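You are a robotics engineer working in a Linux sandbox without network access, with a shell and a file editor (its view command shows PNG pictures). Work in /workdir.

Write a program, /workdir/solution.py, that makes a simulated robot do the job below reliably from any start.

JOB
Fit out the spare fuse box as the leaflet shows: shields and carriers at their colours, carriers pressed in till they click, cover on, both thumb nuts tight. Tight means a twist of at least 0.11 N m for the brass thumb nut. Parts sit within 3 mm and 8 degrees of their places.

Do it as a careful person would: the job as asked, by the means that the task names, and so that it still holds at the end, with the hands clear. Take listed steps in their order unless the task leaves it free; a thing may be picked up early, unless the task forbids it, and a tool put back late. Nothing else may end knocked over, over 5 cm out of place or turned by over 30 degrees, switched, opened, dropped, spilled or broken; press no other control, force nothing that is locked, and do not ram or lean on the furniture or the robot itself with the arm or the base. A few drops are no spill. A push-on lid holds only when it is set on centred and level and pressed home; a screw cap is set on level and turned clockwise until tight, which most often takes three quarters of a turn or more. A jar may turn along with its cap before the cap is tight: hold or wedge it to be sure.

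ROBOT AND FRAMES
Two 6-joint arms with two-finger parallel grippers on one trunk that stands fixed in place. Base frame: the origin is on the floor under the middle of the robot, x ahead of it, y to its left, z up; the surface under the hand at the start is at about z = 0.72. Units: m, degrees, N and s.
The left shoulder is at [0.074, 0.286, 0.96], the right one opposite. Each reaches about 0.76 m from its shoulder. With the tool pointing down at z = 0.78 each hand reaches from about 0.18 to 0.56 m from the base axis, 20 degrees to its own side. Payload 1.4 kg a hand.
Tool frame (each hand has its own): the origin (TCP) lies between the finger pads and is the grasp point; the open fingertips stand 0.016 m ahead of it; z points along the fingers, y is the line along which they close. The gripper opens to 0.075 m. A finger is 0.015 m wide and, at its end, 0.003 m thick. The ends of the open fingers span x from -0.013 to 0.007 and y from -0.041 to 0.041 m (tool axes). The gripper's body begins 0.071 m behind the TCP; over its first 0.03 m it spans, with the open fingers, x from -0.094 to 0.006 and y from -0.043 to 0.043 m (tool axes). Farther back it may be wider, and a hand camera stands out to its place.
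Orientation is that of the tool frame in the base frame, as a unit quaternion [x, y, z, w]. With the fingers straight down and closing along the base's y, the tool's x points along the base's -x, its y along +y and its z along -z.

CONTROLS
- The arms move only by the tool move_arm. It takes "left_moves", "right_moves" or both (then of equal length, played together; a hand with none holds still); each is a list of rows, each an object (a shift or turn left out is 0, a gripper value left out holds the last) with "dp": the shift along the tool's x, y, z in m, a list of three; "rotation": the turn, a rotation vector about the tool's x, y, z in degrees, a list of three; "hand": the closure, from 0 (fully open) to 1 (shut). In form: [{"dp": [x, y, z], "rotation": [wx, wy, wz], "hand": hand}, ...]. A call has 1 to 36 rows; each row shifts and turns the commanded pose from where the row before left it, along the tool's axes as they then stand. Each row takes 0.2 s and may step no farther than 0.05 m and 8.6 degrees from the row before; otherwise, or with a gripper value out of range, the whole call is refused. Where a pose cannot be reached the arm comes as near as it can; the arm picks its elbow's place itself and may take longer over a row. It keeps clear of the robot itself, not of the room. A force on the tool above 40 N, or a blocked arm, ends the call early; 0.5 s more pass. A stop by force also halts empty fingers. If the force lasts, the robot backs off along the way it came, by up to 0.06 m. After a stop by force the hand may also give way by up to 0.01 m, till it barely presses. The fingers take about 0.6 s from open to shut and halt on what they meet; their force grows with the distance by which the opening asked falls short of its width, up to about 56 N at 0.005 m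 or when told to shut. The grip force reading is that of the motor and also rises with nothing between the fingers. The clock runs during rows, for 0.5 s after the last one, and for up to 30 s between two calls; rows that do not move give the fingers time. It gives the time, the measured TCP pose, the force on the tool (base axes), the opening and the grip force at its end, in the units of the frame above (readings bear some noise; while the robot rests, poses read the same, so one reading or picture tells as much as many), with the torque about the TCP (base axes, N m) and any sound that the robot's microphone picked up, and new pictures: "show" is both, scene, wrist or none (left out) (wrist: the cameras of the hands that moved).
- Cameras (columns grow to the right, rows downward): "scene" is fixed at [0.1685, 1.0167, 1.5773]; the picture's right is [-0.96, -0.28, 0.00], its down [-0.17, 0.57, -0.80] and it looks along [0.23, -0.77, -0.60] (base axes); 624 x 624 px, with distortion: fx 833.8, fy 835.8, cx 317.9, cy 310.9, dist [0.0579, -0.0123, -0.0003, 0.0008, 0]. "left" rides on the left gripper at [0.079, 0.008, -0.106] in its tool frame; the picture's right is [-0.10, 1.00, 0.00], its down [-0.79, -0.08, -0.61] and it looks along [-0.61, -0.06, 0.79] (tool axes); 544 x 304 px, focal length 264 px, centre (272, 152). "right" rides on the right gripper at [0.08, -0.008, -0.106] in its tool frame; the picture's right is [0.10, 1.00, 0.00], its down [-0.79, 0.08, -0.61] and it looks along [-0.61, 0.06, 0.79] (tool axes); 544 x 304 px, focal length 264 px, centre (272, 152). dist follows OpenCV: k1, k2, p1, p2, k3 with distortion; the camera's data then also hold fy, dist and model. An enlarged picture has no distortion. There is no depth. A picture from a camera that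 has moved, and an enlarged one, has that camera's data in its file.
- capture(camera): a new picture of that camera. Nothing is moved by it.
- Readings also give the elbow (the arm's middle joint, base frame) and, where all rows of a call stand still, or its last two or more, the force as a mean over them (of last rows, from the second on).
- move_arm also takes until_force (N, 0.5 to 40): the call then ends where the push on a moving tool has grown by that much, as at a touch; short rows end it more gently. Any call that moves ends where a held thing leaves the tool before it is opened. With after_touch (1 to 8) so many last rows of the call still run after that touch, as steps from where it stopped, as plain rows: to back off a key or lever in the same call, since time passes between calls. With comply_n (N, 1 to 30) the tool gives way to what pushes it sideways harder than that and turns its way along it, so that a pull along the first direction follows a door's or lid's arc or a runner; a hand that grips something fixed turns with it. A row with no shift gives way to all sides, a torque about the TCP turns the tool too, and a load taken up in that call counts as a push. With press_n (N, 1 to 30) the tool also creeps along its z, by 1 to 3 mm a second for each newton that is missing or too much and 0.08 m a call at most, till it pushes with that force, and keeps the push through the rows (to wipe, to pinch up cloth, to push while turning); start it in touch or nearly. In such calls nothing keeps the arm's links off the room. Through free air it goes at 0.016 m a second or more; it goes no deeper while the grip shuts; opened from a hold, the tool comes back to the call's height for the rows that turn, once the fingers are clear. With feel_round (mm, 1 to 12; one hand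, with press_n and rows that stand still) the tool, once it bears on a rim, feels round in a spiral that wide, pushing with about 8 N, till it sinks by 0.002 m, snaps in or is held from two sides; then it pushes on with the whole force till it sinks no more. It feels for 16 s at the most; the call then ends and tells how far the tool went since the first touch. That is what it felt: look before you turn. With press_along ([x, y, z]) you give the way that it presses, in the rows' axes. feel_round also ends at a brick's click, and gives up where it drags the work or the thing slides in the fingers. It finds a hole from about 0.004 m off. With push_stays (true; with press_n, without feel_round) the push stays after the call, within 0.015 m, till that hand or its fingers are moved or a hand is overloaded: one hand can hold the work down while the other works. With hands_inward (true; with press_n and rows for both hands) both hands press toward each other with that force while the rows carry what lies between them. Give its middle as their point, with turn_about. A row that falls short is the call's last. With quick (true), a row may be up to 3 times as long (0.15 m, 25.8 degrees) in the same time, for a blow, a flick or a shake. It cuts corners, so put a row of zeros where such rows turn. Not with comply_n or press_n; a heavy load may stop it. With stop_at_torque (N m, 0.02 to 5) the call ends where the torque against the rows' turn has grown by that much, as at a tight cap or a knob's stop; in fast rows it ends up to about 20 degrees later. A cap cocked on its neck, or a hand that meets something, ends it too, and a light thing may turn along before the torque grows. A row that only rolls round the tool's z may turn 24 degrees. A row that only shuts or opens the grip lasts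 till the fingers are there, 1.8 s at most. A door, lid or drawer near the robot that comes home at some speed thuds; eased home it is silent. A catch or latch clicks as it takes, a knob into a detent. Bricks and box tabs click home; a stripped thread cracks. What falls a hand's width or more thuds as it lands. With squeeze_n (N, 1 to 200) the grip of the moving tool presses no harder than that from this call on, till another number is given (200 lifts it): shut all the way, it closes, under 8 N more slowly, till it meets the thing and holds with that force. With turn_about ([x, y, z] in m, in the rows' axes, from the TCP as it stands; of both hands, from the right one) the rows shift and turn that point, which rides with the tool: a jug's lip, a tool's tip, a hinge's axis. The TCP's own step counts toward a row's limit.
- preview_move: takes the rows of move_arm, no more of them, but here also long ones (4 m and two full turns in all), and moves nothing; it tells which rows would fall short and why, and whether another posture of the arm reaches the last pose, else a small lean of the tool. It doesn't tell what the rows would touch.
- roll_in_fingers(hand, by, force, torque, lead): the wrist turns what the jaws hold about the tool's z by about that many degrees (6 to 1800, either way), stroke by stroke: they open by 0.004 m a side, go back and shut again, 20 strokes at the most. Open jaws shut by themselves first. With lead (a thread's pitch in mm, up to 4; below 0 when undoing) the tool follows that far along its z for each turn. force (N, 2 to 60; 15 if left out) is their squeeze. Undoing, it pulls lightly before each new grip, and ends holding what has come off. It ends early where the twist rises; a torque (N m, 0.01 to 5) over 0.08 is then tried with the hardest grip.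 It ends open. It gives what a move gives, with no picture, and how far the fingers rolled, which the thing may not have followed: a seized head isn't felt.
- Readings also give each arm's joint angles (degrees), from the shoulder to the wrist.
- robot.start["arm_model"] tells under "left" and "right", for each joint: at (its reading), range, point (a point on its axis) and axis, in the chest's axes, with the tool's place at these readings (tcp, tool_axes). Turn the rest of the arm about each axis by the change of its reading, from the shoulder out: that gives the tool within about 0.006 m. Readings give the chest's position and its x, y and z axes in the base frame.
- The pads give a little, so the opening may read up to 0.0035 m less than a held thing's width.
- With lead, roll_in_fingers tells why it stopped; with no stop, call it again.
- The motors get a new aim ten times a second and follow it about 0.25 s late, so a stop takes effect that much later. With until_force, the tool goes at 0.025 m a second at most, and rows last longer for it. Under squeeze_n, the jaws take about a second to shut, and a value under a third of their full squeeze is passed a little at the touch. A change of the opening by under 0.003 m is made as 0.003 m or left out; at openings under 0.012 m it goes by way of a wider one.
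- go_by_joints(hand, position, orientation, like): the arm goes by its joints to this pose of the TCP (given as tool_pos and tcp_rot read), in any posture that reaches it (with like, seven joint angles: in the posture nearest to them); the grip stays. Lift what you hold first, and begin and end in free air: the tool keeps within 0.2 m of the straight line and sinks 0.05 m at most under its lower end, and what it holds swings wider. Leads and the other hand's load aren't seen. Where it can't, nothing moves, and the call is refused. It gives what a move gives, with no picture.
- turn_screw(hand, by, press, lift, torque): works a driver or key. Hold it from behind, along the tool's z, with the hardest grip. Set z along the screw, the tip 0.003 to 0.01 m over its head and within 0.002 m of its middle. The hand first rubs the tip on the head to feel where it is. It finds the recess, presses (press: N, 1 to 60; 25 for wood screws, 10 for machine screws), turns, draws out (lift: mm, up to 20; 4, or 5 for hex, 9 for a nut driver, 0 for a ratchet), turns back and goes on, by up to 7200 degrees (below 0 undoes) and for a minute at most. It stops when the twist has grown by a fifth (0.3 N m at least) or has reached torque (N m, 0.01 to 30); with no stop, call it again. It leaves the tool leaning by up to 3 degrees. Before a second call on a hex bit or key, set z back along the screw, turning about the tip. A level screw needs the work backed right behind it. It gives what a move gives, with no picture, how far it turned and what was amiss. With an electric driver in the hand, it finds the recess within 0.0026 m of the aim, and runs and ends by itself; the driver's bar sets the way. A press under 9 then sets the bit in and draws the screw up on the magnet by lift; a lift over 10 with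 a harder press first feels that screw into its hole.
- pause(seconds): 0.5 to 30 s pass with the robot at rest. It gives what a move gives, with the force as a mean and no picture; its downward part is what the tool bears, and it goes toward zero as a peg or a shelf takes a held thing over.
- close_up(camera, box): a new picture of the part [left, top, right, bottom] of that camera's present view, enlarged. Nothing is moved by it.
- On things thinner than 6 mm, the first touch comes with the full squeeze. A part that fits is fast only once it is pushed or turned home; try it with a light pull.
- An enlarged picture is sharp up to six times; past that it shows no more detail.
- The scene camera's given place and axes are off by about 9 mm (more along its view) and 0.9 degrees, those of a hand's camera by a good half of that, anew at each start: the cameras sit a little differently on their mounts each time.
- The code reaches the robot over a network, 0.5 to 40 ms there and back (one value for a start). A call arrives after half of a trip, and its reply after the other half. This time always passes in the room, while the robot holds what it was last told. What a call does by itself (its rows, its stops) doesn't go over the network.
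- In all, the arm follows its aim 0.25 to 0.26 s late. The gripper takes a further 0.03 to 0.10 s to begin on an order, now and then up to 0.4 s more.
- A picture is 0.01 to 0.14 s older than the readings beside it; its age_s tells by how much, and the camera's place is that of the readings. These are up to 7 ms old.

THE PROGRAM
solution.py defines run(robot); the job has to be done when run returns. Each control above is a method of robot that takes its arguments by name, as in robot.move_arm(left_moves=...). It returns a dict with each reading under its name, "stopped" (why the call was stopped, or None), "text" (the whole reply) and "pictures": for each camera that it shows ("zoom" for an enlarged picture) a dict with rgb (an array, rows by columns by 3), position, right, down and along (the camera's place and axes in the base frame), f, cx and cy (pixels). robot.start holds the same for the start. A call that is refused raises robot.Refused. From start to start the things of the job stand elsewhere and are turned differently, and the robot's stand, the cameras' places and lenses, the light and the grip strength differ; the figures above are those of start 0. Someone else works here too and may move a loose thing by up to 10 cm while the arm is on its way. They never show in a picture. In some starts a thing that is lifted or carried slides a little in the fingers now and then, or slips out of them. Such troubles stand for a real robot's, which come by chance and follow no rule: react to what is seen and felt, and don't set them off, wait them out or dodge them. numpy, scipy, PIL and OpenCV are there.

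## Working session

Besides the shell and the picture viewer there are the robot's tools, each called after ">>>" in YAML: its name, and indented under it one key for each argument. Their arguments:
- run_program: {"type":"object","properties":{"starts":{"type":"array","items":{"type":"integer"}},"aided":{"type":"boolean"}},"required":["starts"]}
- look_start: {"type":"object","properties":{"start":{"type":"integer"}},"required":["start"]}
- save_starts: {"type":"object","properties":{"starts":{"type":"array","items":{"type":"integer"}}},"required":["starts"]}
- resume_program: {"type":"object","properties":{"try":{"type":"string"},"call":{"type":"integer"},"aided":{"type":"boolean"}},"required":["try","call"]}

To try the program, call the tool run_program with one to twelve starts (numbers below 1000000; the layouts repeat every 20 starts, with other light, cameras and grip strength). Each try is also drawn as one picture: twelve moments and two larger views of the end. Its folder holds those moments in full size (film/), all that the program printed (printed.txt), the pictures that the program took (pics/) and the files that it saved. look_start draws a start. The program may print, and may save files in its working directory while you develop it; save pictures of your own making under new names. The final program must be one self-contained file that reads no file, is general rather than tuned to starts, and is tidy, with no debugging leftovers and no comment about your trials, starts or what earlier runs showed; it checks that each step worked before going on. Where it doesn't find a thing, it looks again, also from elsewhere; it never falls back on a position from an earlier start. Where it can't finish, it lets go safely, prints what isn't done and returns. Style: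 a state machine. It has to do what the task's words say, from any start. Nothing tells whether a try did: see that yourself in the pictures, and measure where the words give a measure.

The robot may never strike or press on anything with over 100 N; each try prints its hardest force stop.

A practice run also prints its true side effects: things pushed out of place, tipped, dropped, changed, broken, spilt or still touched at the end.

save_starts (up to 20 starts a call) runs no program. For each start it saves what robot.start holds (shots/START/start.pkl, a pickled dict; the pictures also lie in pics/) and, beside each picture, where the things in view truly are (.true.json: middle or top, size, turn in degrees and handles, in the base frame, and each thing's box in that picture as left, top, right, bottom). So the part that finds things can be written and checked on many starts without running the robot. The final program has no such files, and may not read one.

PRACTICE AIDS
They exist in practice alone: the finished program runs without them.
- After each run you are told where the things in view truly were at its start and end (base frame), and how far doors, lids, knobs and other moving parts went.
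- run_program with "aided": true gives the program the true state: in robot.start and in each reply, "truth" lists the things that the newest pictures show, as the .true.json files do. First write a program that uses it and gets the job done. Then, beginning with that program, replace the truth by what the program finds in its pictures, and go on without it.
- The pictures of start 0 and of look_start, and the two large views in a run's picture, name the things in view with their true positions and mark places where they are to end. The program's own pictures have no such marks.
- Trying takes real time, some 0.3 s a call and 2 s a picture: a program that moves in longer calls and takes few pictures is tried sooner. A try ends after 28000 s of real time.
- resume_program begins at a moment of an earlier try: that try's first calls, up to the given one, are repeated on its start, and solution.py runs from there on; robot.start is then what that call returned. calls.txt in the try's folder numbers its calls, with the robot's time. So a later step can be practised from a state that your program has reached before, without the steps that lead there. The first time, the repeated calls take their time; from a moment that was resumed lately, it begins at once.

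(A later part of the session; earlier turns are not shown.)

View /workdir/v/a.png

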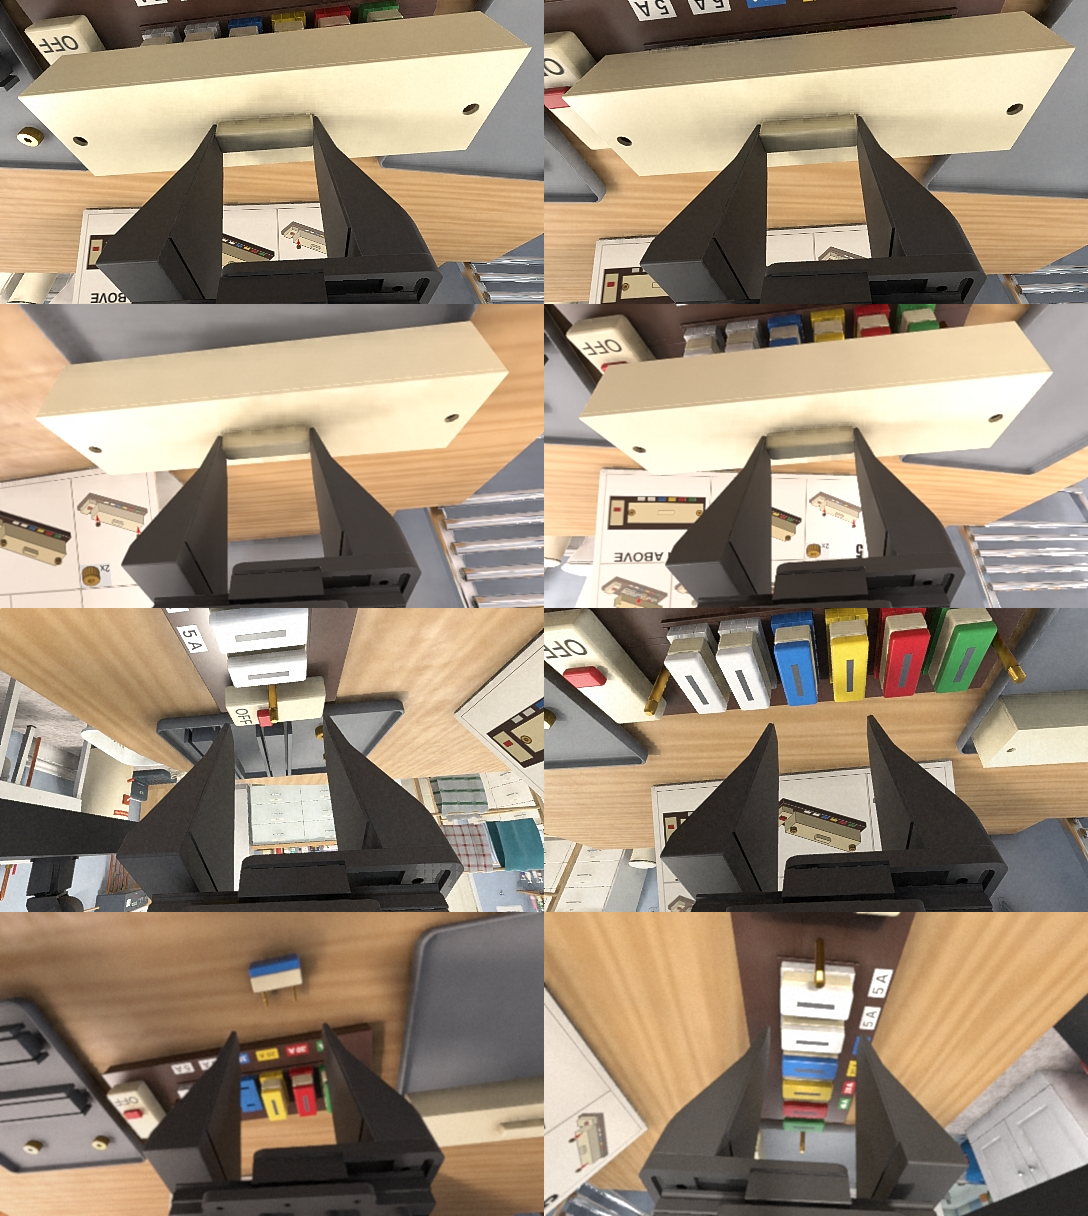

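```bash
cd /workdir && grep -e '==' -e '!!' runs/039_start101/log.txt | head -24 | cut -c1-150; grep -B14 -A12 -m1 'left the tool' runs/039_start101/log.txt | cut -c1-150;  echo; grep -e '==' -e '!!' runs/039_start106/log.txt | sed -n 7,16p | cut -c1-150; grep -A32 -m1 '== blue carrier' runs/039_start106/log.txt | cut -c1-150
```

```text
== white shield -> white shield in way 1 left 0.5 0 10 1
== white shield -> white shield in way 1 left 1.5 0 10 1
== white shield -> white shield in way 2 left 0.5 0 10 1
== blue shield -> blue shield in way 3 left 0.5 0 10 1
== green shield -> green shield in way 6 left 1.0 180 20 -1
== red shield -> red shield in way 5 left 0.5 0 10 -1
== yellow shield -> yellow shield in way 4 left 1.7 90 10 -1
== green carrier -> white carrier in way 2 right 2.6 0 35 -1
== green carrier -> green carrier in way 6 left 0.9 0 10 -1
== red carrier -> white carrier in way 2 right 2.5 0 35 -1
== red carrier -> red carrier in way 5 left 0.1 0 10 -1
== yellow carrier -> yellow carrier in way 4 left 0.9 0 28 -1
== blue carrier -> white carrier in way 2 right 2.7 0 35 -1
== blue carrier -> blue carrier in way 3 left 0.5 0 20 -1
!! stopped in row 9 (left hand): the held thing left the tool; the commanded pose is now the measured one
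== blue carrier -> blue carrier in way 3 left 0.6 0 20 -1
== white carrier -> table left 11.8 180 35 0
== white carrier -> white carrier in way 2 right 2.0 0 35 -1
!! no arm can bring a part for the white carrier in way 1
!! no arm can bring a part for the white carrier in way 1
!! no arm can bring a part for the white carrier in way 1
!! no arm can bring a part for the white carrier in way 1
!! no arm can bring a part for the white carrier in way 1
!! no arm can bring a part for the white carrier in way 1
   see blue carrier 0.79 [-0.72 -0.69 -5.21 -3.63  0.68  0.24]
# choose 599.9
@ call 422
== blue carrier -> blue carrier in way 3 left 0.5 0 20 -1
# pick 599.9
   see blue carrier 0.82 [ 0.81 -1.   -0.54  4.    1.84 -0.11]
   off [-0.44  1.02 52.25]
   see blue carrier 0.82 [ 1.13  0.68 -0.72  0.32 -1.2   0.11]
   off [-0.26  1.04 21.54]
   see blue carrier 0.82 [ 0.84  0.13 -0.81  0.38 -1.26  0.09]
   off [1.65 0.21 3.34]
   see blue carrier 0.81 [ 0.55 -0.09  0.18 -0.15 -0.35  0.15]
   off [0.33 0.03 0.81]
   gap 0.0193 0.02 42.0
!! stopped in row 9 (left hand): the held thing left the tool; the commanded pose is now the measured one
# recover 621.6
# choose 627.0
@ call 438
# search 627.0
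# choose 629.7
@ call 440
== blue carrier -> blue carrier in way 3 left 0.6 0 20 -1
# pick 629.7
   see blue carrier 0.79 [-1.84 -0.25  1.    0.37  2.19  1.48]
   off [ 0.51  0.82 47.  ]
   see blue carrier 0.76 [-1.06 -0.44  1.1   0.31  0.71 -0.34]
   off [ 2.23 -0.94 19.86]

== yellow shield -> yellow shield in way 4 left 1.8 270 10 -1
== green carrier -> green carrier in way 6 right 1.4 0 35 -1
== red carrier -> red carrier in way 5 right 0.9 0 28 -1
== yellow carrier -> yellow carrier in way 4 right 0.9 0 28 -1
== blue carrier -> rack right 5.7 90 20 -30
== blue carrier -> rack right 6.9 90 20 -30
== blue carrier -> rack right 10.9 90 20 -30
== blue carrier -> rack right 14.7 90 20 -30
== blue carrier -> rack right 21.8 90 20 -30
!! no arm can bring a part for the blue carrier in way 3
== blue carrier -> rack right 5.7 90 20 -30
# pick 457.1
   see blue carrier 0.61 [-0.19 -0.7   0.47  0.82  0.03  0.05]
# choose 465.9
@ call 333
# search 465.9
# choose 469.9
@ call 335
== blue carrier -> rack right 6.9 90 20 -30
# pick 469.9
   see blue carrier 0.56 [-2.66 -0.77 -0.41 -1.81  0.11 -0.26]
# choose 477.5
@ call 340
# search 477.5
# choose 481.7
@ call 342
== blue carrier -> rack right 10.9 90 20 -30
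# pick 481.7
   see blue carrier 0.68 [ 0.22  1.28  1.22  1.95 -0.14  0.79]
   off [ 3.46  0.85 50.6 ]
   see blue carrier 0.62 [-1.55  1.44  1.93  1.05 -0.22  0.48]
# choose 492.3
@ call 349
# search 492.3
# choose 496.4
@ call 351
== blue carrier -> rack right 14.7 90 20 -30
# pick 496.4
   see blue carrier 0.59 [-2.73 -0.43 -0.43 -0.47 -1.89  0.76]
# choose 504.4
@ call 356
# search 504.4
# choose 508.2
```

```bash
cd /workdir && wc -l src/* && cat src/i_skills.py
```

```text
  108 src/a_geom.py
  120 src/b_edges.py
  144 src/c_view.py
  187 src/d_shapes.py
  354 src/e_arm.py
  242 src/f_find.py
  103 src/g_plan.py
  202 src/h_world.py
  363 src/i_skills.py
  269 src/j_job.py
 2092 total


# ---------------------------------------------------------------- handling

TIGHT = 0.19            # N m over the joints' friction, well above the 0.11 asked for


def take(arm, world, part, grip):
    """Come down on a part by sight and shut the fingers on it; False if it has moved."""
    planned = part.T
    arm.travel(shift(z=0.05) @ part.T @ grip.T)
    arm.grip(grip.width + SPARE)
    for tries in range(7):
        if not world.see_again(arm, part, 4 if tries else 14):
            world.lose(part)
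            arm.rise(0.05 * (tries > 0))
            world.look_around(arm)
            return False
        if np.abs(untwist(inv(planned) @ part.T) / spread(14, 12)).max() > 1:
            return False
        goal = part.T @ grip.T
        along, across, up = (turn(Z, -heading_of(goal)) @ (arm.tool - goal))[:3, 3] / MM
        P('   off', np.array([along, across, up]))
        fine = np.array([1.8 if part.kind is NUT else 3, 3.5, 0.18 * grip.depth / MM])
        if (np.abs([along, across, up]) < fine * (1 + 0.12 * tries)).all():
            break
        above = up > grip.depth / MM and (up > 25 or max(abs(along), abs(across)) > 3.5)
        arm.move(shift(z=above * (grip.depth + 0.006)) @ goal, pace=0.012)
    else:
        raise Setback(f'the fingers do not get down to the {part}')
    arm.grip(0, 25 if part.kind is SHIELD else 45)
    P('   gap', arm.gap, grip.width, arm.reply[arm.side + '_grasp_force'])
    if abs(arm.gap - grip.width + 0.001) > 0.003:
        arm.grip(grip.width + SPARE)
        raise Setback(f'the fingers missed the {part}')
    arm.held, arm.in_hand, arm.clicked = part, inv(arm.tool) @ part.T, False
    arm.in_hand[1, 3] = inv(grip.T)[1, 3]
    return True


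def let_go(arm, spare=LET_GO):
    arm.held.T, arm.held = arm.tool @ arm.in_hand, None
    arm.grip(arm.gap + 0.001 + spare)
    arm.rise(0.04, pace=0.012, free=False)


class Place:
    """Where a part belongs on the base."""

    def __init__(self, kind, colour, y, z, way=None):
        self.kind, self.colour, self.way, self.seat = kind, colour, way, shift(0, y * MM, z * MM)
        self.on_stud, self.done = abs(y) == STUD, False

    def __str__(self):
        return f'{self.colour} {self.kind.name}' + (f' in way {self.way + 1}' if self.way is not None else '')

    def where(self, world):
        return world.base @ self.seat

    def height(self, world, part):
        return (inv(self.where(world)) @ part.T)[2, 3]

    def bother(self, grip, side):
        """A nut is brought onto its stud well only if the camera sees it from above."""
        return self.on_stud * ((grip.lean - 5) / 10) ** 2

    def entries(self, world):
        """For each side that the part may tilt to, its poses on its way in."""
        S = self.where(world)
        if self.kind is SHIELD:
            return {side: [S @ tilted_shield(side, 0, 1)] for side in (1, -1)}
        if self.kind is CARRIER:
            return {side: [S @ tilted_carrier(side, 0, 4, 0), S] for side in (1, -1)}
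        return {0: [S]}


class Rest:
    """Where a part is left for a while, in a rack or on a level face; let go tilted, it rights itself."""

    done = False

    def __init__(self, kind, T, rack=None):
        self.kind, self.T, self.rack = kind, T, rack

    def __str__(self):
        return 'rack' if self.rack else 'table'

    def where(self, world):
        return self.T

    def tipped(self, tilt):
        """The part's pose there when it is tilted onto one of its long edges."""
        T, box = self.T @ turn(X, tilt), corners(self.kind.lo, self.kind.hi)
        return shift(z=apply(self.T, box)[:, 2].min() - apply(T, box)[:, 2].min()) @ T

    def bother(self, grip, tilt):
        return (tilt / 22) ** 2

    def entries(self, world):
        return {tilt: [self.tipped(tilt)] for tilt in (0, 10, -10, 20, -20, 30, -30)}


def tilted_shield(side, inward, height):
    """A shield's pose over its seat, with its near corner low: so many mm inward and up."""
    corner = np.array([-24, side * 12, 0]) * MM
    return pose(corner + np.array([inward, -side * inward, height]) * MM,
                rot(Y, -4.5) @ rot(X, -side * 9)) @ pose(-corner)


def tilted_carrier(side, along, across, height):
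    """A carrier's pose over its seat, with its blades' low corners so many mm from the slots' middle."""
    return pose(np.array([along, side * across, height]) * MM,
                rot(X, -side * 12)) @ shift(0, -side * 0.00375, 0.018)


def set_shield(arm, world, place, side):
    """Put the shield's low corner into its pocket, slide it into the pocket's corner and let go."""
    corner, pushes = np.array([-24, side * 12, 0]) * MM, 0
    arm.travel(world.base @ place.seat @ tilted_shield(side, 3, 26) @ inv(arm.in_hand))
    for _ in range(10):
        E = world.measure(arm, place.seat)
        x, y, z = (apply(E, corner) - corner) * (1, -side, 1) / MM
        P('  corner', np.array([x, y, z]), np.degrees(rotvec(E[:3, :3])))
        S = world.base @ place.seat
        if z > 13 or z > 3 and min(x, y) < 0.7:
            arm.hover(S @ tilted_shield(side, 3, 9))
        elif z > 3:
            arm.lead(*[S @ tilted_shield(side, 3, height) for height in (6, -1) if height < z])
        elif max(x, y) > 0.4 and pushes < 3:
            pushes += 1
            arm.lead(S @ tilted_shield(side, -2 - pushes, -0.5))
        else:
            return let_go(arm)
    raise Setback(f'the {arm.held} does not go into its pocket')


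def set_carrier(arm, world, place, side):
    """Sweep the blades' low corners into the shield's slots, then set the carrier upright."""
    way, step = 1, 'hover'
    arm.travel(world.base @ place.seat @ tilted_carrier(side, -4.5, 1, 20) @ inv(arm.in_hand))
    for _ in range(16):
        E = world.measure(arm, place.seat)
        x, y, z = apply(E, (0, side * 0.00375, -0.018)) * (way, side, 1) / MM
        P('  blade', step, np.array([x, y, z]), np.degrees(rotvec(E[:3, :3])))
        S = world.base @ place.seat
        tilted = lambda along, across, height: S @ tilted_carrier(side, way * along, across, height)
        if step == 'upright':
            if z < -3.5:
                return
            way, step = -way, 'hover'
            arm.rise(0.008, free=False)
        if step == 'hover':
            if z > 9 or not -9 < x < -1.5:
                arm.hover(tilted(-4.5, 1, 5))
            else:
                arm.lead(tilted(min(x, -4), 1, -2.5), tilted(5, 1, -3), pace=0.0015)
                step = 'sweep'
        elif x > 3.3 and z > -1.5:
            way = -way
            arm.lead(tilted(5, 1, -3), pace=0.0015)
        else:
            arm.lead(tilted(0, 6.5, -5), S @ shift(z=0.009), S @ shift(z=0.006), pace=0.003)
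            step = 'upright'
    raise Setback(f'the {arm.held} does not go into its shield')


def press_carrier(arm):
    """Press harder and harder till the carrier clicks, then ease off."""
    since = arm.q
    for newtons in (5, 9, 13, 17, 21, 25, 29, 32, 34, 34, 34):
        arm.push(newtons, arm.in_hand[:3, 3], since)
        P('  push', newtons, 'snap' * arm.clicked)
        if arm.clicked:
            break
    for share in (0.5, 0):
        arm.push(share * newtons, arm.in_hand[:3, 3], since)


def raster(arm, point, length, pitch):
    """The ends of strokes over a point, in mm: along the arm's reach, and creeping across it."""
    out = unit((point - arm.chain.points[0])[:2])
    across = np.array([-out[1], out[0]])
    lines = (0, 0, -1, -2, -3, -2, -1, 0, 1, 2, 3, 4, 3, 2, 1, 0, -1, -2, -3, -4, -5)
    return [np.zeros(2)] + [out * length * (-1) ** k + across * pitch * n for k, n in enumerate(lines)]


def cover_pose(first, second):
    """The cover's pose with its holes so many mm off their places; the first is by the switch."""
    a, b = (np.add(off, (0, y, 41)) * MM for off, y in ((first, -STUD), (second, STUD)))
    y = unit(b - a)
    x = unit(np.cross(y, Z))
    return pose(a, np.c_[x, y, np.cross(x, y)]) @ shift(0, STUD * MM, -0.041)


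def set_cover(arm, world):
    """Lower the cover round the studs, slide one hole onto its stud and then the other.

    The cover hides the base, so it is the cover's sinking that tells when a stud is through.
    """
    def lead(first, second, pace):
        arm.lead(world.base @ cover_pose(first, second), pace=pace)
        E = inv(world.base) @ arm.tool @ arm.in_hand
        P('  holes', np.array(first), np.array(second), *[apply(E, (0, y * MM, 0.041)) / MM - (0, y, 41) for y in (-STUD, STUD)])
        return [apply(E, (0, y * MM, 0))[2] / MM for y in (-STUD, STUD)]

    arm.travel(world.base @ shift(z=0.062) @ inv(arm.in_hand))
    world.see_held(arm)
    arm.hover(world.base @ shift(z=0.055))
    for heights in ((40, 40), (24, 30), (15, 24)):
        if max(np.subtract(lead(heights[0] * Z, heights[1] * Z, 0.005), heights)) > 6:
            raise Setback('the cover meets something on its way down')
    world.see_held(arm)
    for x, y in raster(arm, world.base[:3, 3], 7, 1.5):
        if lead((x, y, 3), (x, y, 15), 0.0015)[0] < 8:
            break
    else:
        raise Setback('the cover does not find the first stud')
    for x in (0, 6, -6, 9, -9, 12, -12):
        if max(lead((0, 0, 1), (x, 0, 3), 0.0015)) < 8:
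            break
    else:
        raise Setback('the cover does not find the second stud')
    for x in (0, 2, -2):
        if max(lead((x, 0, -5), (x, 0, -5), 0.003)) < 2:
            break
    let_go(arm)


def set_down(arm, T):
    """Stand the held part on a level face, by leading it a little below its pose there."""
    arm.travel(shift(z=0.015) @ T @ inv(arm.in_hand))
    arm.hover(shift(z=0.008) @ T)
    arm.lead(shift(z=-0.005) @ T, pace=0.003)
    let_go(arm)


def set_in_rack(arm, world, rest, tilt):
    """Sweep a carrier's blades across a rack's top till they drop into its slots, and let go."""
    corner = np.array([0, np.sign(-tilt) * 0.00375, -0.018])
    sunk, way = -apply(inv(rest.T) @ rest.tipped(tilt), corner)[2] / MM, 1

    def at(along, height):
        return rest.T @ shift(way * along * MM, 0, (sunk + height) * MM) @ inv(rest.T) @ rest.tipped(tilt)

    arm.travel(at(-3.5, 22) @ inv(arm.in_hand))
    for _ in range(14):
        near = world.see_held(arm)
        rest.T = world.see_rack(arm, rest.rack, [arm.look(), near]) @ rest.T
        x, _, z = apply(inv(rest.T) @ arm.tool @ arm.in_hand, corner) * (way, 1, 1) / MM
        P('  rack', x, z, sunk)
        if z < 3 - sunk:
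            return let_go(arm, 0.01)
        if z < -2.5:
            arm.lead(at(0, -sunk - 3), pace=0.003)
        elif z > 9 or z > 2.5 and not -7 < x < -1:
            arm.hover(at(-3.5, 5))
        else:
            if x > 0:
                way, x = -way, -x
            arm.lead(at(min(x, -2), -3), at(5, -4.5), pace=0.0015)
    raise Setback(f'the {arm.held} does not go into the rack')


def set_nut(arm, world, place):
    """Lower the nut onto the stud's tip, again and again, till it sinks to the thread.

    It is first stood there off centre: the tip's height shows how the camera errs along its sight.
    """
    def at(xy, height):
        return place.where(world) @ pose((np.r_[xy, height] + error) * MM)

    aim, error, on_tip = np.zeros(2), np.zeros(3), -np.inf
    arm.travel(at(aim, 21) @ inv(arm.in_hand))
    world.measure(arm, place.seat)
    sight = (inv(place.where(world)) @ arm.camera)[:3, 3]
    aside = 4.5 * unit(np.cross(sight, Z))[:2]
    for hop in range(14):
        arm.hover(at(aim + aside, 13.5 if hop else 16))
        arm.lead(at(aim + aside, 3))
        seen = world.measure(arm, place.seat)[:3, 3] / MM
        on_tip = max(on_tip, seen[2])
        error = sight / sight[2] * (on_tip - TIP)
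        *miss, z = seen - error
        P('  nut', aim, aside, seen, seen - error)
        if z < TIP - 1.6 and norm(miss) < 2.5:
            return
        arm.lead(at(miss, 19), pace=0.005)
        aim = np.clip(aim - 0.5 * (miss - aside), -3, 3)
        aside = rot(Z, 130 * hop)[:2, 0] * 1.3 * (norm(miss) < 1.3)
    raise Setback('the nut does not go onto its stud')


def strokes_for(arm, seat):
    """The grip with which a hand can be carried farthest round a stud, and its last and first heading."""
    choices = []
    for lean in (10, 15, 20, 25):
        grip = shift(z=-0.0005) @ Grip(Part(NUT, 'brass', np.eye(4)), 0, lean).T
        room = {heading: arm.room(flat(*seat[:3, 3], heading) @ grip) for heading in range(-160, 161, 10)}
        for good, run in itertools.groupby(room, lambda heading: room[heading] > 9):
            run = list(run)[-21:]
            choices.append((good * (run[-1] - run[0]), grip, run[0], run[-1]))
    return max(choices, key=lambda choice: choice[0])


def grip_on_stud(arm, world, nut, grip, heading):
    """Bring the open fingers round a nut on its stud by sight, and shut them."""
    world.see_base(arm, [arm.look()])
    seat = nut.place.where(world)
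    if not (world.see_again(arm, nut, 4) or world.see_again(arm, nut, 9)):
        nut.T = seat @ shift(z=nut.place.height(world, nut))
    goal = pose((*nut.T[:2, 3], seat[2, 3]), seat[:3, :3] @ rot(Z, heading - yaw_of(seat))) @ grip
    if (arm.tool - goal)[2, 3] > 0.012:
        arm.move(shift(z=0.014) @ goal)
    for _ in range(3):
        P('   off', (inv(goal) @ arm.tool)[:3, 3] / MM, 'nut at', (inv(seat) @ nut.T)[:3, 3] / MM)
        if (np.abs(inv(goal) @ arm.tool)[:3, 3] < np.array([2.5, 2.5, 1.8]) * MM).all():
            break
        arm.move(goal)
    arm.grip(0, 40)
    if arm.gap < 0.016:
        world.lose(nut)
        raise Setback('the nut is not on its stud')
    arm.in_hand = inv(arm.tool) @ nut.T
    arm.in_hand[1, 3] = 0


def turn_nut(arm, world, last, step, twists):
    """Turn the gripped nut clockwise in steps, to the heading `last`; True once it is tight.

    `twists` gathers the readings so far, most of which are only the joints' friction.
    """
    axis = pose((arm.tool @ arm.in_hand)[:3, 3], world.base[:3, :3])
    grip, heading = inv(axis) @ arm.tool, heading_of(arm.tool)
    while heading > last:
        heading = max(heading - (3 if twists[-1] > np.median(twists) + 0.08 else step), last)
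        if arm.room(axis @ turn(Z, heading - heading_of(axis @ grip)) @ grip) < 4:
            break
        arm.swing(shift(z=-0.002) @ axis, grip, heading)
        twists.append(arm.twist)
        if min(twists[-2:]) > np.median(twists) + TIGHT:
            return True
    return False


def screw_down(arm, world, nut):
    """Screw a nut down its stud, stroke by stroke, till it bears the twist; the fingers end open."""
    sweep, grip, last, first = strokes_for(arm, nut.place.where(world))
    if arm.held is nut:
        turn_nut(arm, world, heading_of(arm.tool) - 50, 25, [0.05] * 5)
        let_go(arm, 0.012)
    arm.travel(flat(*nut.place.where(world)[:3, 3] + 0.022 * Z, first) @ grip)
    arm.grip(0.032)
    twists = [0.05] * 5
    for stroke in range(4000 // max(sweep, 60)):
        grip_on_stud(arm, world, nut, grip, first)
        n = len(twists)
        tight = turn_nut(arm, world, last, sweep if nut.place.height(world, nut) > 0.003 else 25, twists)
        P('  stroke', stroke, first, last, np.array(twists[n:]))
        arm.grip(0.032)
        if tight:
            return arm.rise(0.04, pace=0.012, free=False)
        arm.swing(nut.place.where(world), grip, first)
    raise Setback('the nut does not get tight')
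```

```bash
cd /workdir && cat src/j_job.py
```

```text
# ---------------------------------------------------------------- the job

PATIENCE = 12           # setbacks in a row, after which the job is given up


class Job:
    """The state machine: each state is a method that returns the next one."""

    def __init__(self, robot):
        self.arms = self.left, self.right = Arm(robot, 'left'), Arm(robot, 'right')
        self.world = World()
        self.places = [Place(SHIELD, WAYS[way], way_y(way), 0, way) for way in (0, 1, 2, 5, 4, 3)]
        self.places += [Place(CARRIER, WAYS[way], way_y(way), 12, way) for way in (5, 4, 3, 2, 1, 0)]
        self.places += [Place(COVER, 'cream', 0, 0)]
        self.places += [Place(NUT, 'brass', side * STUD, 41) for side in (1, -1)]
        self.arm = self.part = self.place = self.plan = None
        self.goal = self.side = self.origin = None      # where the part in hand goes, and where it was
        self.setbacks = self.refits = self.searches = 0
        self.prepared, self.misses = False, []

    def run(self):
        state = self.prepare
        while state:
            try:
                P('#', state.__name__, max(a.reply['time'] for a in self.arms))
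                state = state()
            except (Setback, self.left.robot.Refused) as trouble:
                print(f'{state.__name__}: {trouble}')
                P('!!', trouble)
                self.setbacks += 1
                state = self.recover if self.setbacks < PATIENCE + 4 else self.report

    def use(self, arm):
        """Make way for an arm."""
        if self.arm not in (None, arm):
            self.arm.park()
        self.arm = arm
        return arm

    def prepare(self):
        for arm in self.arms:
            self.arm = arm
            arm.get_in_step()
            arm.park()
        self.arm = None
        for arm in (self.right, self.left):
            learn_hand(self.use(arm))
            learn_arm(arm, self.world)
            for x in (-0.09, 0.07):
                self.world.survey(arm, self.world.base[:3, 3] + (x, arm.sign * 0.31 - 0.025, 0))
        self.prepared = True
        return self.choose

    def choose(self):
        """Pick the next place in the leaflet's order, a part for it, and an arm and a grip."""
        world = self.world
        place = self.place = next((place for place in self.places if not place.done), None)
        if place is None or self.setbacks >= PATIENCE:
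            return self.finish
        if not self.prepared:
            return self.prepare
        parts = world.parts_for(place)
        needed = sum((p.kind, p.colour) == (place.kind, place.colour) for p in self.places)
        if len(parts) < needed and self.searches < len(self.search_views()):
            return self.search
        parts = [p for p in parts if not (p.place and p.place.done)]
        if not parts:
            print(f'no part is seen for the {place}')
            return self.finish
        parts = [p for p in parts if world.over_base(p.middle)][:1] or parts
        if place.on_stud and parts[0].place is place:
            self.part, self.goal = parts[0], place
            return self.tighten
        plan = min((self.route(part) for part in parts), key=lambda plan: plan.cost)
        if plan.arm is None:
            raise Setback(f'no arm can bring a part for the {place}')
        self.plan, self.part, self.goal, self.side = plan, plan.part, plan.goal, plan.side
        P('==', self.part, '->', self.goal, self.plan.arm.side, round(self.plan.cost, 1), self.plan.grip.yaw, self.plan.grip.lean, self.plan.side)
        return self.pick

    def vacant(self, rests, part):
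        others = [p.T for p in self.world.parts if p is not part]
        return [rest for rest in rests if all(norm((T - rest.T)[:2, 3]) > 0.05 for T in others)]

    def table_stops(self, part):
        """Free spots on the table in front of the base; a carrier is laid there on its side."""
        stance = shift(z=0.01) @ ON_SIDE if part.kind is CARRIER else np.eye(4)
        yaws = (0,) if part.kind is COVER else (-90, -45, -135, 0, 180)
        return self.vacant([Rest(part.kind, self.world.base @ flat(-0.115, y * MM, TABLE - PLATE, yaw) @ stance)
                            for y in (-50, 40) for yaw in yaws], part)

    def stops_for(self, part):
        """Where a part may be left on its way, to be taken on from there with a new grip."""
        if part.lying:
            racks = [Rest(CARRIER, rack.T @ shift(y=y * MM), rack)
                     for rack in self.world.racks for y in (0, 70, -70) if part.kind is CARRIER]
            return self.vacant(racks, part) + self.table_stops(part)
        if part.place or part.kind is COVER:
            return []
        if part.kind is NUT:
            return [Place(NUT, 'brass', y, 41) for y in (-70, 70)]
        return [p for p in self.places if p.kind is part.kind and not p.done and p is not self.place]

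    def route(self, part):
        """The plan for a part's next move: to its place, or to a stop if that makes it easier."""
        world, solids = self.world, self.world.solids(part)
        planner = Planner(self.arms, part, solids, self.misses)
        best = Plan() if part.lying else planner.plan(self.place, world)
        for stop in self.stops_for(part) if best.cost > 3.5 else ():
            left = Part(part.kind, part.colour, stop.where(world))
            extra = 6 if left.lying else 1
            plan = planner.plan(stop, world, best.cost - extra)
            if plan.arm is None:
                continue
            onward = Planner(self.arms, left, solids)
            if left.lying:
                steep = [g for g in onward.grips if g.T[2, 2] < -0.55]
                extra += min(onward.pick_cost(arm, grip) for arm in self.arms for grip in steep) / 2
            elif not part.lying:
                extra += onward.plan(self.place, world).cost / 2
            plan.cost += extra
            best = min(best, plan, key=lambda plan: plan.cost)
        return best

    def search_views(self):
        """Where to look for a missing part: round where it was lost, then all over."""
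        world, own = self.world, 1 if self.place.kind in (SHIELD, COVER) else -1
        sights = (0.28, 0), (0.22, 30), (0.33, -30)
        views = [(world.lost_at, *sight) for sight in sights if world.lost_at is not None]
        return views + [(world.base[:3, 3] + (x, side * y - 0.025, 0), *sight) for sight in sights
                        for side in (own, -own) for y in (0.31, 0.15, 0.42, 0) for x in (-0.09, 0.07)]

    def search(self):
        point, distance, yaw = self.search_views()[self.searches]
        self.searches += 1
        arm = self.arm if abs(point[1]) < 0.1 else self.left if point[1] > 0 else self.right
        self.world.survey(self.use(arm), point, distance, yaw, self.place)
        return self.choose

    def pick(self):
        arm, world, part, plan = self.use(self.plan.arm), self.world, self.part, self.plan
        if part.kind is COVER:
            arm.travel(world.base @ shift(z=0.02) @ plan.spin @ plan.grip.T)
            world.see_base(arm, [arm.look()])
        self.misses.append((arm.side, plan.grip.yaw))
        if not take(arm, world, part, plan.grip):
            self.setbacks += 0.5
            return self.choose
        rack = world.rack_at(part.T[:3, 3]) if part.kind is CARRIER and not part.lying else None
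        self.origin, part.place = part.place or Rest(part.kind, part.T, rack), None
        self.refits, self.searches, self.misses = 0, 0, []
        arm.in_hand = arm.in_hand @ inv(plan.spin)
        arm.rise(0.035, pace=0.008, free=False)
        world.see_held(arm)
        return self.fit

    def fit(self):
        """Bring the held part to its goal and leave it there."""
        arm, world, goal = self.arm, self.world, self.goal
        if isinstance(goal, Rest) and goal.rack:
            set_in_rack(arm, world, goal, self.side)
        elif isinstance(goal, Rest):
            set_down(arm, goal.tipped(self.side))
        elif goal.kind is SHIELD:
            set_shield(arm, world, goal, self.side)
        elif goal.kind is CARRIER:
            set_carrier(arm, world, goal, self.side)
            if goal is self.place:
                press_carrier(arm)
                if not arm.clicked and world.measure(arm, goal.seat)[2, 3] > 0.003:
                    raise Setback(f'the {goal} does not click')
            let_go(arm)
        elif goal.kind is COVER:
            set_cover(arm, world)
        elif goal.on_stud:
            set_nut(arm, world, goal)
            self.part.place = goal
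            return self.tighten
        else:
            arm.travel(goal.where(world) @ shift(z=0.02) @ inv(arm.in_hand))
            world.measure(arm, goal.seat)
            set_down(arm, goal.where(world))
        return self.check

    def tighten(self):
        if not self.arm.held:
            seat = self.goal.where(self.world)
            self.use(max(self.arms, key=lambda arm: strokes_for(arm, seat)[0]))
        screw_down(self.arm, self.world, self.part)
        return self.check

    def check(self):
        """Look whether the part sits where it should."""
        arm, world, part, goal = self.arm, self.world, self.part, self.goal
        if isinstance(goal, Rest):
            world.lose(part)
            world.survey(arm, part.middle, 0.22)
            return self.choose
        part.place = goal
        if part.kind is COVER:
            arm.travel(viewing_pose(arm, apply(world.base, (-0.02, 0, 0)), 0.25, lean=10))
        views = [arm.look()] + [arm.look(apply(inv(arm.camera), part.middle))] * (part.kind is not COVER)
        world.see_base(arm, views)
        if part.kind is NUT:
            seated = world.see_again(arm, part, 4) and goal.height(world, part) < 0.004
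        else:
            seated = world.sits(arm, part, goal.seat, views[-1]) or part.kind is CARRIER
        if seated and goal is self.place:
            part.T, goal.done, self.setbacks = goal.where(world), True, 0
        elif not (world.see_again(arm, part, 4) or world.see_again(arm, part, 10)):
            world.lose(part)
            raise Setback(f'the {part} is not where it was left')
        elif goal is self.place:
            raise Setback(f'the {goal} does not sit well')
        return self.choose

    def recover(self):
        """Get the hand clear, and go on with the part if it is still held."""
        arm, world, part = self.arm, self.world, self.arm.held
        if part is None or arm.clicked or part.place:
            arm.held = None
            arm.grip(min(arm.gap + 0.008, OPEN))
        else:
            arm.grip(0)
        arm.rise(0.035, pace=0.012, free=False)
        if not arm.in_step:
            arm.get_in_step()
        if part is None or part.place:
            return self.choose
        if arm.clicked:
            return self.check
        if arm.gap > 0.008:
            return self.replan
        print(f'the {part} has slipped out of the fingers')
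        part.T, arm.held = arm.tool @ arm.in_hand, None
        world.lose(part)
        arm.grip(OPEN)
        return self.choose

    def replan(self):
        """Try the goal again with the part as it is now held; failing that, put the part down."""
        arm, world, grip = self.arm, self.world, self.plan.grip
        self.refits += 1
        goals = [self.goal] * (self.refits % 3 > 0 and self.setbacks < PATIENCE) + [self.origin] * (self.refits < 6)
        goals += self.table_stops(self.part)
        grip.T = inv(arm.in_hand)
        planner = Planner([arm], self.part, world.solids(self.part), grip=grip)
        for goal in goals:
            plan = planner.plan(goal, world)
            if plan.arm:
                self.goal, self.side, arm.in_hand = goal, plan.side, arm.in_hand @ inv(plan.spin)
                P('==', self.part, '-->', goal, plan.cost)
                break
        return self.fit

    def finish(self):
        self.arm.park()
        return self.report

    def report(self):
        for place in self.places:
            if not place.done:
                print(f'not done: the {place}')


def run(robot):
    Job(robot).run()
```

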